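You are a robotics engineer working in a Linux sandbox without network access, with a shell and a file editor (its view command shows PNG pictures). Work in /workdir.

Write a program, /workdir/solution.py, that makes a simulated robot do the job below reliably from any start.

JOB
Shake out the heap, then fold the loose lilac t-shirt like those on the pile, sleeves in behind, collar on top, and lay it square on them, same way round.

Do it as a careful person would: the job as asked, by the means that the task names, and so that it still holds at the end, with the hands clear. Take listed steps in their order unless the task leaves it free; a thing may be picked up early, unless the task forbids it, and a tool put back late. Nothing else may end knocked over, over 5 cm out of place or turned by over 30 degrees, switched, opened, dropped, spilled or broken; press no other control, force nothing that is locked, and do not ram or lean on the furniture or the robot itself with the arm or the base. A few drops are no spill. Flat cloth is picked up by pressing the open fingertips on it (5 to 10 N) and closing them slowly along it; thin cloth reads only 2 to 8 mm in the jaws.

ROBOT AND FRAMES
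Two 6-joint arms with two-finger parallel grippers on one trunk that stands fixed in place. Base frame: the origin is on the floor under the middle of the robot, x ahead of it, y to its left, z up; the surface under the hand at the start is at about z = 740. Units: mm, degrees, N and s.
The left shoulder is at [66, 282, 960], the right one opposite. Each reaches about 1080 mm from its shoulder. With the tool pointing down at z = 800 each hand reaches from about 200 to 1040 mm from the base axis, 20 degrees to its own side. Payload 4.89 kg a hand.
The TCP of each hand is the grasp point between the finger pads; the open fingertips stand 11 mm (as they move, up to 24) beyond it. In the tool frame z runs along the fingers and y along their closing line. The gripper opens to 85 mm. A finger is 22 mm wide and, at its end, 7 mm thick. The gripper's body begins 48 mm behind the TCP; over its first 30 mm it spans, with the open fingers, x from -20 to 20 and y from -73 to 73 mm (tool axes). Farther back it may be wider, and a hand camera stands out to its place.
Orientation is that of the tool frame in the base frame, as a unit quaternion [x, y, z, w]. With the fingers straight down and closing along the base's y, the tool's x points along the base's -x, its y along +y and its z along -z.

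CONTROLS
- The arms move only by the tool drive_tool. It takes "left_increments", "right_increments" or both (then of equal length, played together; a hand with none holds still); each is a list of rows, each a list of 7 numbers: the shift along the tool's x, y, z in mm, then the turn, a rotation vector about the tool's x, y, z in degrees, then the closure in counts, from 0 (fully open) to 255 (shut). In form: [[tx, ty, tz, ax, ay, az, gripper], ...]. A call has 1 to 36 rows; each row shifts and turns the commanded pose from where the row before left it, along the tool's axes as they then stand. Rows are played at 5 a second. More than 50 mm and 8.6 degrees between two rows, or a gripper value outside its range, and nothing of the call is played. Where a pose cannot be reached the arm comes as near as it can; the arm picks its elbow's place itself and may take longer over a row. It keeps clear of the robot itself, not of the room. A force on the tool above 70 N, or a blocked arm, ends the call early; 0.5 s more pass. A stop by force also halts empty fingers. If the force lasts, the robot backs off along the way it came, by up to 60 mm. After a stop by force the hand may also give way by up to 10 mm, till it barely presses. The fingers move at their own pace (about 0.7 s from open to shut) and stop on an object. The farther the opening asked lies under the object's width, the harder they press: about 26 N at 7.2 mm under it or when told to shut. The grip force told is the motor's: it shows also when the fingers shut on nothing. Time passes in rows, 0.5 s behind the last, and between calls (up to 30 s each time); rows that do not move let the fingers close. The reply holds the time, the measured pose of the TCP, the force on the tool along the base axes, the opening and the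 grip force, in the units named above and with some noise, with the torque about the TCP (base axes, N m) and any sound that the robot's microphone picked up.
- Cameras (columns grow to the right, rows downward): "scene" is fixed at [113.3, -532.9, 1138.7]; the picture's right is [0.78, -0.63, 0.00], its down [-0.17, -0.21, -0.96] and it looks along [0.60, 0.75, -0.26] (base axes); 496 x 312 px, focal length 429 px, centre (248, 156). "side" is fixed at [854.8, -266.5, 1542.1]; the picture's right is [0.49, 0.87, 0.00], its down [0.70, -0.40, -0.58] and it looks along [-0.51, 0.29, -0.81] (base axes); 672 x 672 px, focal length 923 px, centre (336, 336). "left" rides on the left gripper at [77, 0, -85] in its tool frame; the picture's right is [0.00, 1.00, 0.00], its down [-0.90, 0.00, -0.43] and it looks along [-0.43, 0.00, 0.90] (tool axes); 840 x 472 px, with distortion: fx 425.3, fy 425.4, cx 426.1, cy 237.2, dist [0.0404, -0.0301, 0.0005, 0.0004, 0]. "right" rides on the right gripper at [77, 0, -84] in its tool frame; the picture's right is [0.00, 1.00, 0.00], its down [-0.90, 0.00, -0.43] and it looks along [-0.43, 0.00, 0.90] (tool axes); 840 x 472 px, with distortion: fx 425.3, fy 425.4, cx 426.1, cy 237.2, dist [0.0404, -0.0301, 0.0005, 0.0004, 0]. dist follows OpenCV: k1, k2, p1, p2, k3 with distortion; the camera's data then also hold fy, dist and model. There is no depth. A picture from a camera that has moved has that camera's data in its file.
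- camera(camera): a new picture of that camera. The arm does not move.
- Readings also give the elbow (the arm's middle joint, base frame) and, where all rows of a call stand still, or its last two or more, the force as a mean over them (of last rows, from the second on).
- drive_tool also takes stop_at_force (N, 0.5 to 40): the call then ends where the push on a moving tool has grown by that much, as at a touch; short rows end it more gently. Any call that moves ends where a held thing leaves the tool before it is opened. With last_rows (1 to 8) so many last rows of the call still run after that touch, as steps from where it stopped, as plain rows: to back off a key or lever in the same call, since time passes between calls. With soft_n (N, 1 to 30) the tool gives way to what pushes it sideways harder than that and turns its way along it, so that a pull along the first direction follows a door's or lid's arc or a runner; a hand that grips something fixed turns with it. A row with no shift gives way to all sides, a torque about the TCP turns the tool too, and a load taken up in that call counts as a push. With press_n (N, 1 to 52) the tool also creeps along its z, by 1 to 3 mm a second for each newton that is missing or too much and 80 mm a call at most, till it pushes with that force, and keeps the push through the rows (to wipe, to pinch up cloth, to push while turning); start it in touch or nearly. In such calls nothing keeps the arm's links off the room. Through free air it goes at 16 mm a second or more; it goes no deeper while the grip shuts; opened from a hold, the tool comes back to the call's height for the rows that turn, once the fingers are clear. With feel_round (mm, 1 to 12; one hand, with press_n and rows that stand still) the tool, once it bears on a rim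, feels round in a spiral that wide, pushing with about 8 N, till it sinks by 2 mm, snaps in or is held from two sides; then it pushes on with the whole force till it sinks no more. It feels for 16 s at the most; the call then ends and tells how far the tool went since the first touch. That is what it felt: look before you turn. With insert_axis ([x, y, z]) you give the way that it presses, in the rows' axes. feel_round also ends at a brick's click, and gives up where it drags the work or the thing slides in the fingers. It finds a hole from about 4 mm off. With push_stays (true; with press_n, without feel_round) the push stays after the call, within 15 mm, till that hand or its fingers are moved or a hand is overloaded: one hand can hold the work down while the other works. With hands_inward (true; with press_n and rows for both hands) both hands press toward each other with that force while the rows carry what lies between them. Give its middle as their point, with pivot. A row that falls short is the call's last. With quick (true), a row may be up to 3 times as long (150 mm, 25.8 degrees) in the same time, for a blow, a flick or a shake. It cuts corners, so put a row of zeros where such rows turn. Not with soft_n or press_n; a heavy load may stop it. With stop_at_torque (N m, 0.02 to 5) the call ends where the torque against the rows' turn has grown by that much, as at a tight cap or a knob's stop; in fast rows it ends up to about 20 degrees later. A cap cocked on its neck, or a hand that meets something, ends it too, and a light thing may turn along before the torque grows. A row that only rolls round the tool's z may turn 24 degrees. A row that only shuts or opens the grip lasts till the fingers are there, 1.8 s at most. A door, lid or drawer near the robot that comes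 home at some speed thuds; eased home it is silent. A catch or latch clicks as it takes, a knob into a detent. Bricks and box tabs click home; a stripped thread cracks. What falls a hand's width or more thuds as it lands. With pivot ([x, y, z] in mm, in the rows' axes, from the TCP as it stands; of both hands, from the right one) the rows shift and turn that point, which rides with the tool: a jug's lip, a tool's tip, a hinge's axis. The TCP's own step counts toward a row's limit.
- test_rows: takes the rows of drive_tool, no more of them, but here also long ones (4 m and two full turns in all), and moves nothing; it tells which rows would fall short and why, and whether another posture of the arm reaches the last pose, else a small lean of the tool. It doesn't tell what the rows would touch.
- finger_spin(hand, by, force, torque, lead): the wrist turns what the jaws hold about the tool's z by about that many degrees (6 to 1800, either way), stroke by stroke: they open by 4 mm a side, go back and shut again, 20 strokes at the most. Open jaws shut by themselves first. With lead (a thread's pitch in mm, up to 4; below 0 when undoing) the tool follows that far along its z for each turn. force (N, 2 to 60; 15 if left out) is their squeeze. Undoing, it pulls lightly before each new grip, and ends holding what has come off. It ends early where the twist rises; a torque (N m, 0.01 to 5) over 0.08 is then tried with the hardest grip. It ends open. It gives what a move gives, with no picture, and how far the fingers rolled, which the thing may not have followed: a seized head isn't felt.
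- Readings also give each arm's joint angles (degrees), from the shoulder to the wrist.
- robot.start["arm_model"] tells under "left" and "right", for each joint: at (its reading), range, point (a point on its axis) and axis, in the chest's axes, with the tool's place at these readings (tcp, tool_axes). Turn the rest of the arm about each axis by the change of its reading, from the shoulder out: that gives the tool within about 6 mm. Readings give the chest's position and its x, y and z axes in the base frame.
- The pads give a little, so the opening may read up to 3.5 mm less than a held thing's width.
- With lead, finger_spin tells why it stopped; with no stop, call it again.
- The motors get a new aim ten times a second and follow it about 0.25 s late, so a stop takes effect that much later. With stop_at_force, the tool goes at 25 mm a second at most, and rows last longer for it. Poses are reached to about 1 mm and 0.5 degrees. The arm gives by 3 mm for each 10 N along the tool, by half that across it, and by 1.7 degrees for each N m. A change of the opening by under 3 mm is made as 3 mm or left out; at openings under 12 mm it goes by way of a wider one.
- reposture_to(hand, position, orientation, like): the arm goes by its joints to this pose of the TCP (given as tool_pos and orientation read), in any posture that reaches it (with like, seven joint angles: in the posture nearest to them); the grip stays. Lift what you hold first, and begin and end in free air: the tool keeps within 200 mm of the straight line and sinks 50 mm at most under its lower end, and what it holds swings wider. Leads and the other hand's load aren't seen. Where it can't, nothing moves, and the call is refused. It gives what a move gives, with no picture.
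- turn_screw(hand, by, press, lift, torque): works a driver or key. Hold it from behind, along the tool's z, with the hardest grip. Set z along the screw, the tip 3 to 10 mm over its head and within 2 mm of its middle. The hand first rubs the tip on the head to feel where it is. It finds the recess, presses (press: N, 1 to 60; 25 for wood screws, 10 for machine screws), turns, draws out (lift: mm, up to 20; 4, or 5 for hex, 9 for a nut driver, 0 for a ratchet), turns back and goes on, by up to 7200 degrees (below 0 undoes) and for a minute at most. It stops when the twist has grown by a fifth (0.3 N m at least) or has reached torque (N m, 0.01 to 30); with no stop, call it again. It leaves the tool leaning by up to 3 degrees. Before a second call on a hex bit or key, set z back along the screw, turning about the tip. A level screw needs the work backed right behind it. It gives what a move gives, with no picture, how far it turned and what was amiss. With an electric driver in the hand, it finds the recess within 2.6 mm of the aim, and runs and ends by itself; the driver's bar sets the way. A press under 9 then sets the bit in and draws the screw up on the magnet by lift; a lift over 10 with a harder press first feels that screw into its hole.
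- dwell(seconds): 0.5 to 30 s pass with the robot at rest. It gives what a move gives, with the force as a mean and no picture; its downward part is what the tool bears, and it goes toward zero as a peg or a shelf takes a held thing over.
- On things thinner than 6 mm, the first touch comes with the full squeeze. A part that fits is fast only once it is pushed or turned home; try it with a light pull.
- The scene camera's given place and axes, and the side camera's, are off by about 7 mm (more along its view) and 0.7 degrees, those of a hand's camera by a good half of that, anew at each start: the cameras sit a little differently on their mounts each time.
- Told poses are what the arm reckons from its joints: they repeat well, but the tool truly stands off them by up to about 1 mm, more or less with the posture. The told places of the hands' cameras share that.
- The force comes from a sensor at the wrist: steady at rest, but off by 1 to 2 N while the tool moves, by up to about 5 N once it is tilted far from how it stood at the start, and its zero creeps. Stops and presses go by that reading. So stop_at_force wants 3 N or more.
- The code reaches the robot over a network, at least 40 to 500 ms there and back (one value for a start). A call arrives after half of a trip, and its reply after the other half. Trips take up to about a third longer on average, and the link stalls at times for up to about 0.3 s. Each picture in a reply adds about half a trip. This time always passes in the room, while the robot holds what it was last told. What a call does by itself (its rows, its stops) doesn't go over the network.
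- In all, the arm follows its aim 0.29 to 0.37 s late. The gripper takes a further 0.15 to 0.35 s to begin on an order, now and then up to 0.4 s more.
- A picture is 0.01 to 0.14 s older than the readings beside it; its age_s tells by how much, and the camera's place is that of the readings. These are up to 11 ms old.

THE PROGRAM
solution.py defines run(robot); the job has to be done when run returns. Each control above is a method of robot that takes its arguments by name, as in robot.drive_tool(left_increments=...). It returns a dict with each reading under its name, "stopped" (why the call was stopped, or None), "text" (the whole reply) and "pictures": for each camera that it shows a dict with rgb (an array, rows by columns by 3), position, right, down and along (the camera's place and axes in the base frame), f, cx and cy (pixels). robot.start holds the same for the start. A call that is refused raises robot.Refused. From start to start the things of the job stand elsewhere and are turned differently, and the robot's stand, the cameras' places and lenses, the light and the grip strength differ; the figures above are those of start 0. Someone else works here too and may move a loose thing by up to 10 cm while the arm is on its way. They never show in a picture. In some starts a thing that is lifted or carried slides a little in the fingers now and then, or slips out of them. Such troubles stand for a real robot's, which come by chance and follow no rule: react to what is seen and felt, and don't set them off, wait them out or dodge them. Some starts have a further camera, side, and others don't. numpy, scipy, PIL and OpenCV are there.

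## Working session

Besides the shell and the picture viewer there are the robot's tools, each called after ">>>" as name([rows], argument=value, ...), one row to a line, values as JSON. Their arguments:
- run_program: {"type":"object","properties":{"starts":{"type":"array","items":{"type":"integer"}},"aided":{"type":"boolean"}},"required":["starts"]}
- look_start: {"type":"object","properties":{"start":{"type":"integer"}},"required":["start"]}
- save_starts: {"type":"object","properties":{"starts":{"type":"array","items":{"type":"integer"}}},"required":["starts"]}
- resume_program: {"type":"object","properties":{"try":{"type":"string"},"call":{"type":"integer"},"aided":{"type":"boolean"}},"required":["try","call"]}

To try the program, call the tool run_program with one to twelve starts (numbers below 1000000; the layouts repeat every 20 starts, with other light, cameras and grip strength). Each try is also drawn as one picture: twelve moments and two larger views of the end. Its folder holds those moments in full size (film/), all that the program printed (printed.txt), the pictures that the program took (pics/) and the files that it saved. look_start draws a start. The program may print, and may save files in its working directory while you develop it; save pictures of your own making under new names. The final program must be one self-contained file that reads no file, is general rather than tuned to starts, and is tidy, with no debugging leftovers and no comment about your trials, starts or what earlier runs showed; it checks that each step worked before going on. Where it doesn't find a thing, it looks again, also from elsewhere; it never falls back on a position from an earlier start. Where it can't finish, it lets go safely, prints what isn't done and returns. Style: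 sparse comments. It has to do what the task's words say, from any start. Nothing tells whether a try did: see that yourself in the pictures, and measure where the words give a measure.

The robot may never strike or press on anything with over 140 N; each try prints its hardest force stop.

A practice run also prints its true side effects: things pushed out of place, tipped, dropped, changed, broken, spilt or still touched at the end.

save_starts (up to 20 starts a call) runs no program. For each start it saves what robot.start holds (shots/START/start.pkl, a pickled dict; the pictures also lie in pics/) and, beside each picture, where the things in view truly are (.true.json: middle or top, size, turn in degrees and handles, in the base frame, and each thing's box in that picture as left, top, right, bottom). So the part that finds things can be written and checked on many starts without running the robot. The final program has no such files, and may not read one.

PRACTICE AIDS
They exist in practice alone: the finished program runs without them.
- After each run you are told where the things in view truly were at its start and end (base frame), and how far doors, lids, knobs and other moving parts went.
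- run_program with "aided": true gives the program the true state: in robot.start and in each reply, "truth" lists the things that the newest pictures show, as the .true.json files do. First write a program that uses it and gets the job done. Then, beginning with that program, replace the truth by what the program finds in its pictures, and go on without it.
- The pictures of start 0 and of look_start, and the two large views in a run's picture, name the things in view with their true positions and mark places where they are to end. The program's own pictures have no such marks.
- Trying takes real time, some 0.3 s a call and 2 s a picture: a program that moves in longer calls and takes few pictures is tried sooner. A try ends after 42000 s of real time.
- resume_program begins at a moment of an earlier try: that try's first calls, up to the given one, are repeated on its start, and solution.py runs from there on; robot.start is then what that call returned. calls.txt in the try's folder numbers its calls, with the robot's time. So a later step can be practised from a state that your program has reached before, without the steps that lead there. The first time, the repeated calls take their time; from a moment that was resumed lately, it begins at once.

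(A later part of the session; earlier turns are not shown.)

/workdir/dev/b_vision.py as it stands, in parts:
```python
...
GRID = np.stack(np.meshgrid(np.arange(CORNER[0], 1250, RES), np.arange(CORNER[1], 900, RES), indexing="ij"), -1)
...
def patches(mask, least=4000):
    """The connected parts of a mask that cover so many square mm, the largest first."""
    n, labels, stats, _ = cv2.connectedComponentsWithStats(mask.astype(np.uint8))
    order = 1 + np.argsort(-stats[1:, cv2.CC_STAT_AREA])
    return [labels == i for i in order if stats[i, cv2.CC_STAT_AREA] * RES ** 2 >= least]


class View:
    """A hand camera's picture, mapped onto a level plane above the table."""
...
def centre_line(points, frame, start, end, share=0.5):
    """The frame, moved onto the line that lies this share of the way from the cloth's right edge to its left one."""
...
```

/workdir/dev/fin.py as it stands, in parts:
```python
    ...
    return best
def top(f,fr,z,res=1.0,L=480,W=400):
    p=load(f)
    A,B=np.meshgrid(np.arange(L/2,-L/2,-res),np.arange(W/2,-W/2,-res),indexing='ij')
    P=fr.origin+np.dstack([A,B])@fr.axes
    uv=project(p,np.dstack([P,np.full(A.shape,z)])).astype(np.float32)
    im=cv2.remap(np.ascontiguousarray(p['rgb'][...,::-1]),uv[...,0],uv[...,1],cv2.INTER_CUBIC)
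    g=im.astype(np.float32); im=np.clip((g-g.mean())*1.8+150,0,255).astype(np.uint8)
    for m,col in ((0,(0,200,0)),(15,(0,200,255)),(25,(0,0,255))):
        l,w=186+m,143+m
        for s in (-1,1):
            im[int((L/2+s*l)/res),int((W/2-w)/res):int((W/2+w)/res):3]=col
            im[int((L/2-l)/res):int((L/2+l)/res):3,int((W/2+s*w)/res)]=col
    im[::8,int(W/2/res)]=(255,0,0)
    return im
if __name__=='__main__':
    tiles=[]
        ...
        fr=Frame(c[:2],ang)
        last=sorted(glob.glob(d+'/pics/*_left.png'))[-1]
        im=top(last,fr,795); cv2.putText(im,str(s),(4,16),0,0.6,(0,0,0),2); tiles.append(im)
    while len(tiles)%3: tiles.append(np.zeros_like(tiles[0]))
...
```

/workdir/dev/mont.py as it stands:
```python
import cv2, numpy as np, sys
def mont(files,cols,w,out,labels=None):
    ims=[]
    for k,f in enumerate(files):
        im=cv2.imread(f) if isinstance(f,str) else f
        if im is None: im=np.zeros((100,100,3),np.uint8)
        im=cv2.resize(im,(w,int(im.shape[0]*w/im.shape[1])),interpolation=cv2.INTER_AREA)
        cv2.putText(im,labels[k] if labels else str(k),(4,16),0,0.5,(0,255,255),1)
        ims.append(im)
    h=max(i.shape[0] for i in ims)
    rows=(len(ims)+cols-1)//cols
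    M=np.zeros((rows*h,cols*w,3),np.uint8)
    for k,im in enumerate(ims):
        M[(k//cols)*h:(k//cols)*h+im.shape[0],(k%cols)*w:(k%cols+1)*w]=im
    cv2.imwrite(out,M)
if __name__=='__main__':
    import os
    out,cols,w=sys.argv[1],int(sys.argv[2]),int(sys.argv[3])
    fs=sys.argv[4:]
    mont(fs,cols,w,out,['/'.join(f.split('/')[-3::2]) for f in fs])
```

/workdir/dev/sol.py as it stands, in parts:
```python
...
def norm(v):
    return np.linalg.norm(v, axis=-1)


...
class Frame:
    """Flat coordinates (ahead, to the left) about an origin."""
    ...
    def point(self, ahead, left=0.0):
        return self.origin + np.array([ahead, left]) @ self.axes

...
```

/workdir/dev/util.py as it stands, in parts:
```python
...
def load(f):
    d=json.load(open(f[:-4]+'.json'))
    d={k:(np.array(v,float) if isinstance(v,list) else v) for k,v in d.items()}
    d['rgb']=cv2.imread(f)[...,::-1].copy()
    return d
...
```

```bash
cd /workdir/dev; python3 - <<'E'
import re
s=open('fin.py').read()
s=s.replace("        last=sorted(glob.glob(d+'/pics/*_left.png'))[-1]\n        im=top(last,fr,795); cv2.putText(im,str(s),(4,16),0,0.6,(0,0,0),2); tiles.append(im)",
"""        for f in sorted(glob.glob(d+'/pics/*_left.png')):
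            p=load(f)
            if abs(p['position'][2]-1319)<12 and norm(p['position'][:2]-np.array(c[:2])+[212,0])<40:
                im=top(f,fr,798); cv2.putText(im,str(s)+' '+f[-12:-9],(4,16),0,0.6,(0,0,0),2); tiles.append(im)""")
open('fin.py','w').write(s)
E
python3 fin.py ../runs/021_start{41,49,50,44,76} >/dev/null
```

```text
(no output)
```

View /workdir/dev/m.png

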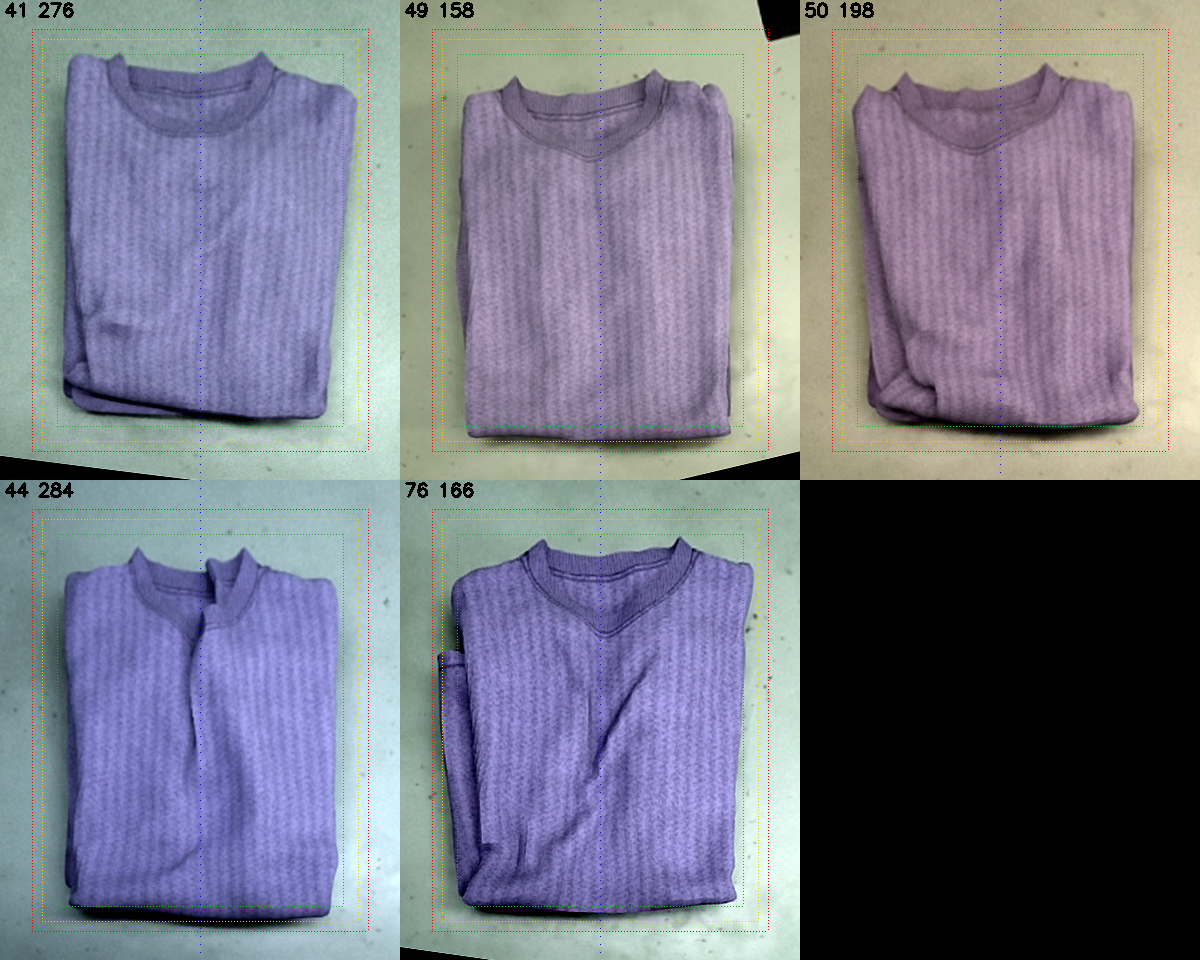

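```bash
cd /workdir/dev; cat > fin5.py <<'E'
from fin import *
def seq(d):
    """strip view, lift view, packet view of the last fold_across"""
    L=[(f,load(f)) for f in sorted(glob.glob(d+'/pics/*_left.png'))]
    lifts=[f for f,p in L if 1215<p['position'][2]<1255 and p['position'][1]<300 and abs(p['right'][0])>0.9]
    R=[f for f in sorted(glob.glob(d+'/pics/*_right.png')) if load(f)['position'][2]>1400]
    out=[]
    for l in lifts:
        n=l.split('/')[-1]
        b=[f for f in R if f.split('/')[-1]<n][-1]; a=[f for f in R if f.split('/')[-1]>n][0]
        out.append((b,l,a))
    return out
def enh(im):
    g=im.astype(np.float32); m=np.median(g[g[...,0]-g[...,1]>15].reshape(-1,3).mean(1)) if (g[...,0]-g[...,1]>15).any() else 128
    return np.clip((g/m-1)*260+140,0,255).astype(np.uint8)
if __name__=='__main__':
  cols=[]
  for d in sys.argv[1:]:
    for b,l,a in seq(d):
        v=View(load(b),8); p=min(patches(v.lilac,40000),key=lambda m:GRID[m][:,1].mean()); pts=GRID[p]
        fr=centre_line(pts,Frame(pts.mean(0),0),-260,260)
        ims=[top(b,fr,748,1.6,740,340)]
        ims.append(top(l,Frame(fr.point(-60),fr.angle),748,1.6,400,340))
        ims.append(top(a,Frame(fr.point(10),fr.angle),756,1.6,440,340))
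        im=np.vstack(ims); cv2.putText(im,d.split('start')[-1],(2,14),0,0.5,(0,0,255),2); cols.append(im)
  cv2.imwrite('m.png',np.hstack(cols))
E
sed -i 's/def top(f,fr,z,res=1.0,L=480,W=400):/def top(f,fr,z,res=1.0,L=480,W=400):\n    box=L==480/; s/    for m,col in ((0,(0,200,0)),(15,(0,200,255)),(25,(0,0,255))):/    for m,col in ((0,(0,200,0)),(15,(0,200,255)),(25,(0,0,255)))*box:/' fin.py; python3 fin5.py ../runs/021_start{41,49,50,44,76,59}
```

```text
(no output)
```

View /workdir/dev/m.png

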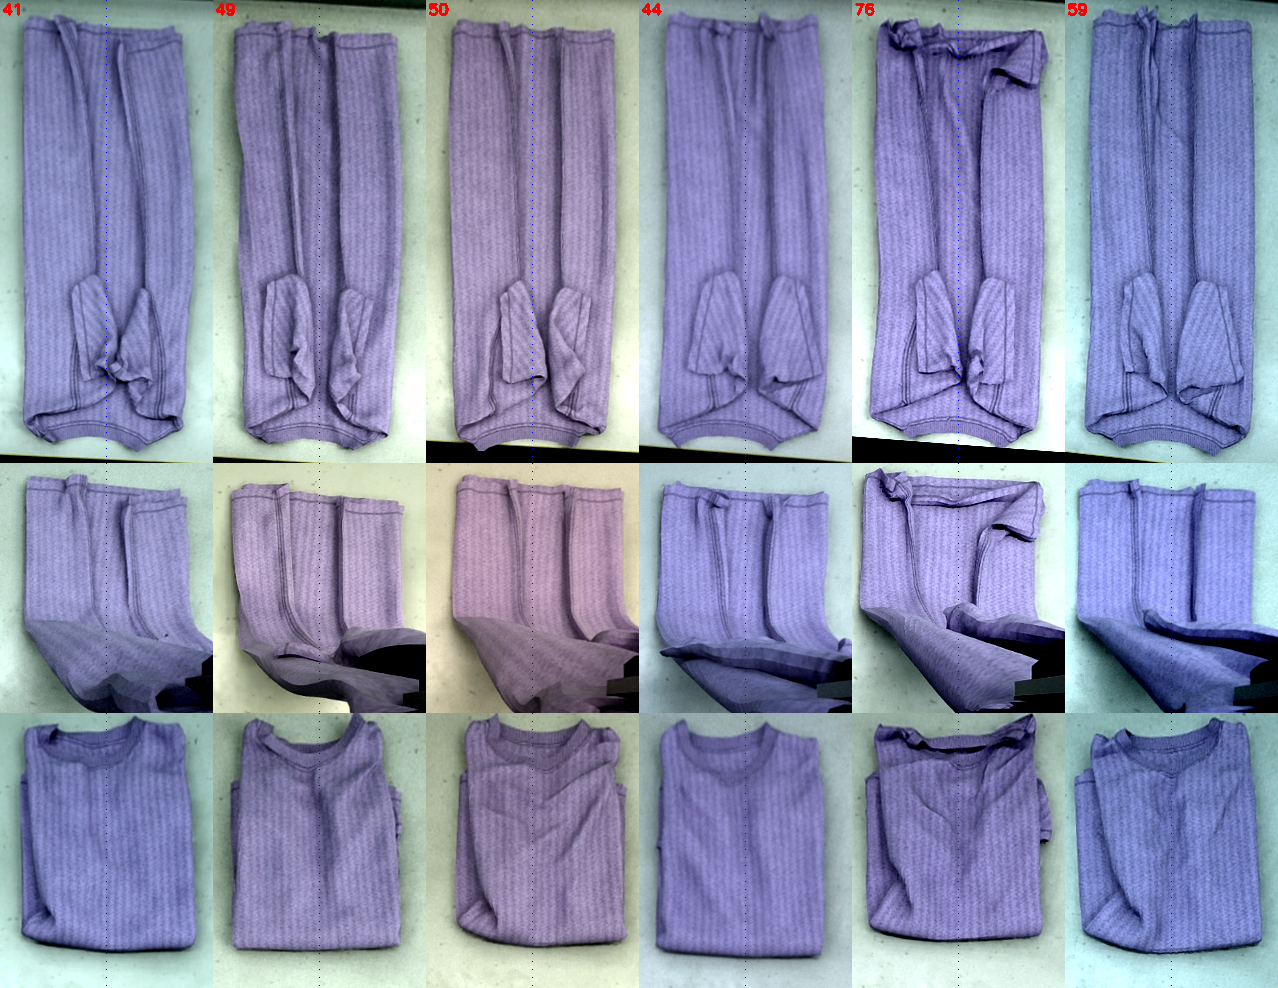

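```bash
cd /workdir/dev; python3 - <<'E'
from fin5 import *
from mont import mont
fs=[];lab=[]
for d in ['021_start41','021_start50','021_start59','021_start76','021_start49','021_start44','020_start22','020_start38','020_start46','020_start47','020_start35']:
    for b,l,a in seq('../runs/'+d):
        im=cv2.imread(l); im=np.clip(255*(im/255.)**0.6*1.1,0,255).astype(np.uint8); fs.append(im[:, 100:]); lab.append(d)
mont(fs,3,440,'m.png',lab)
E
```

```text
(no output)
```

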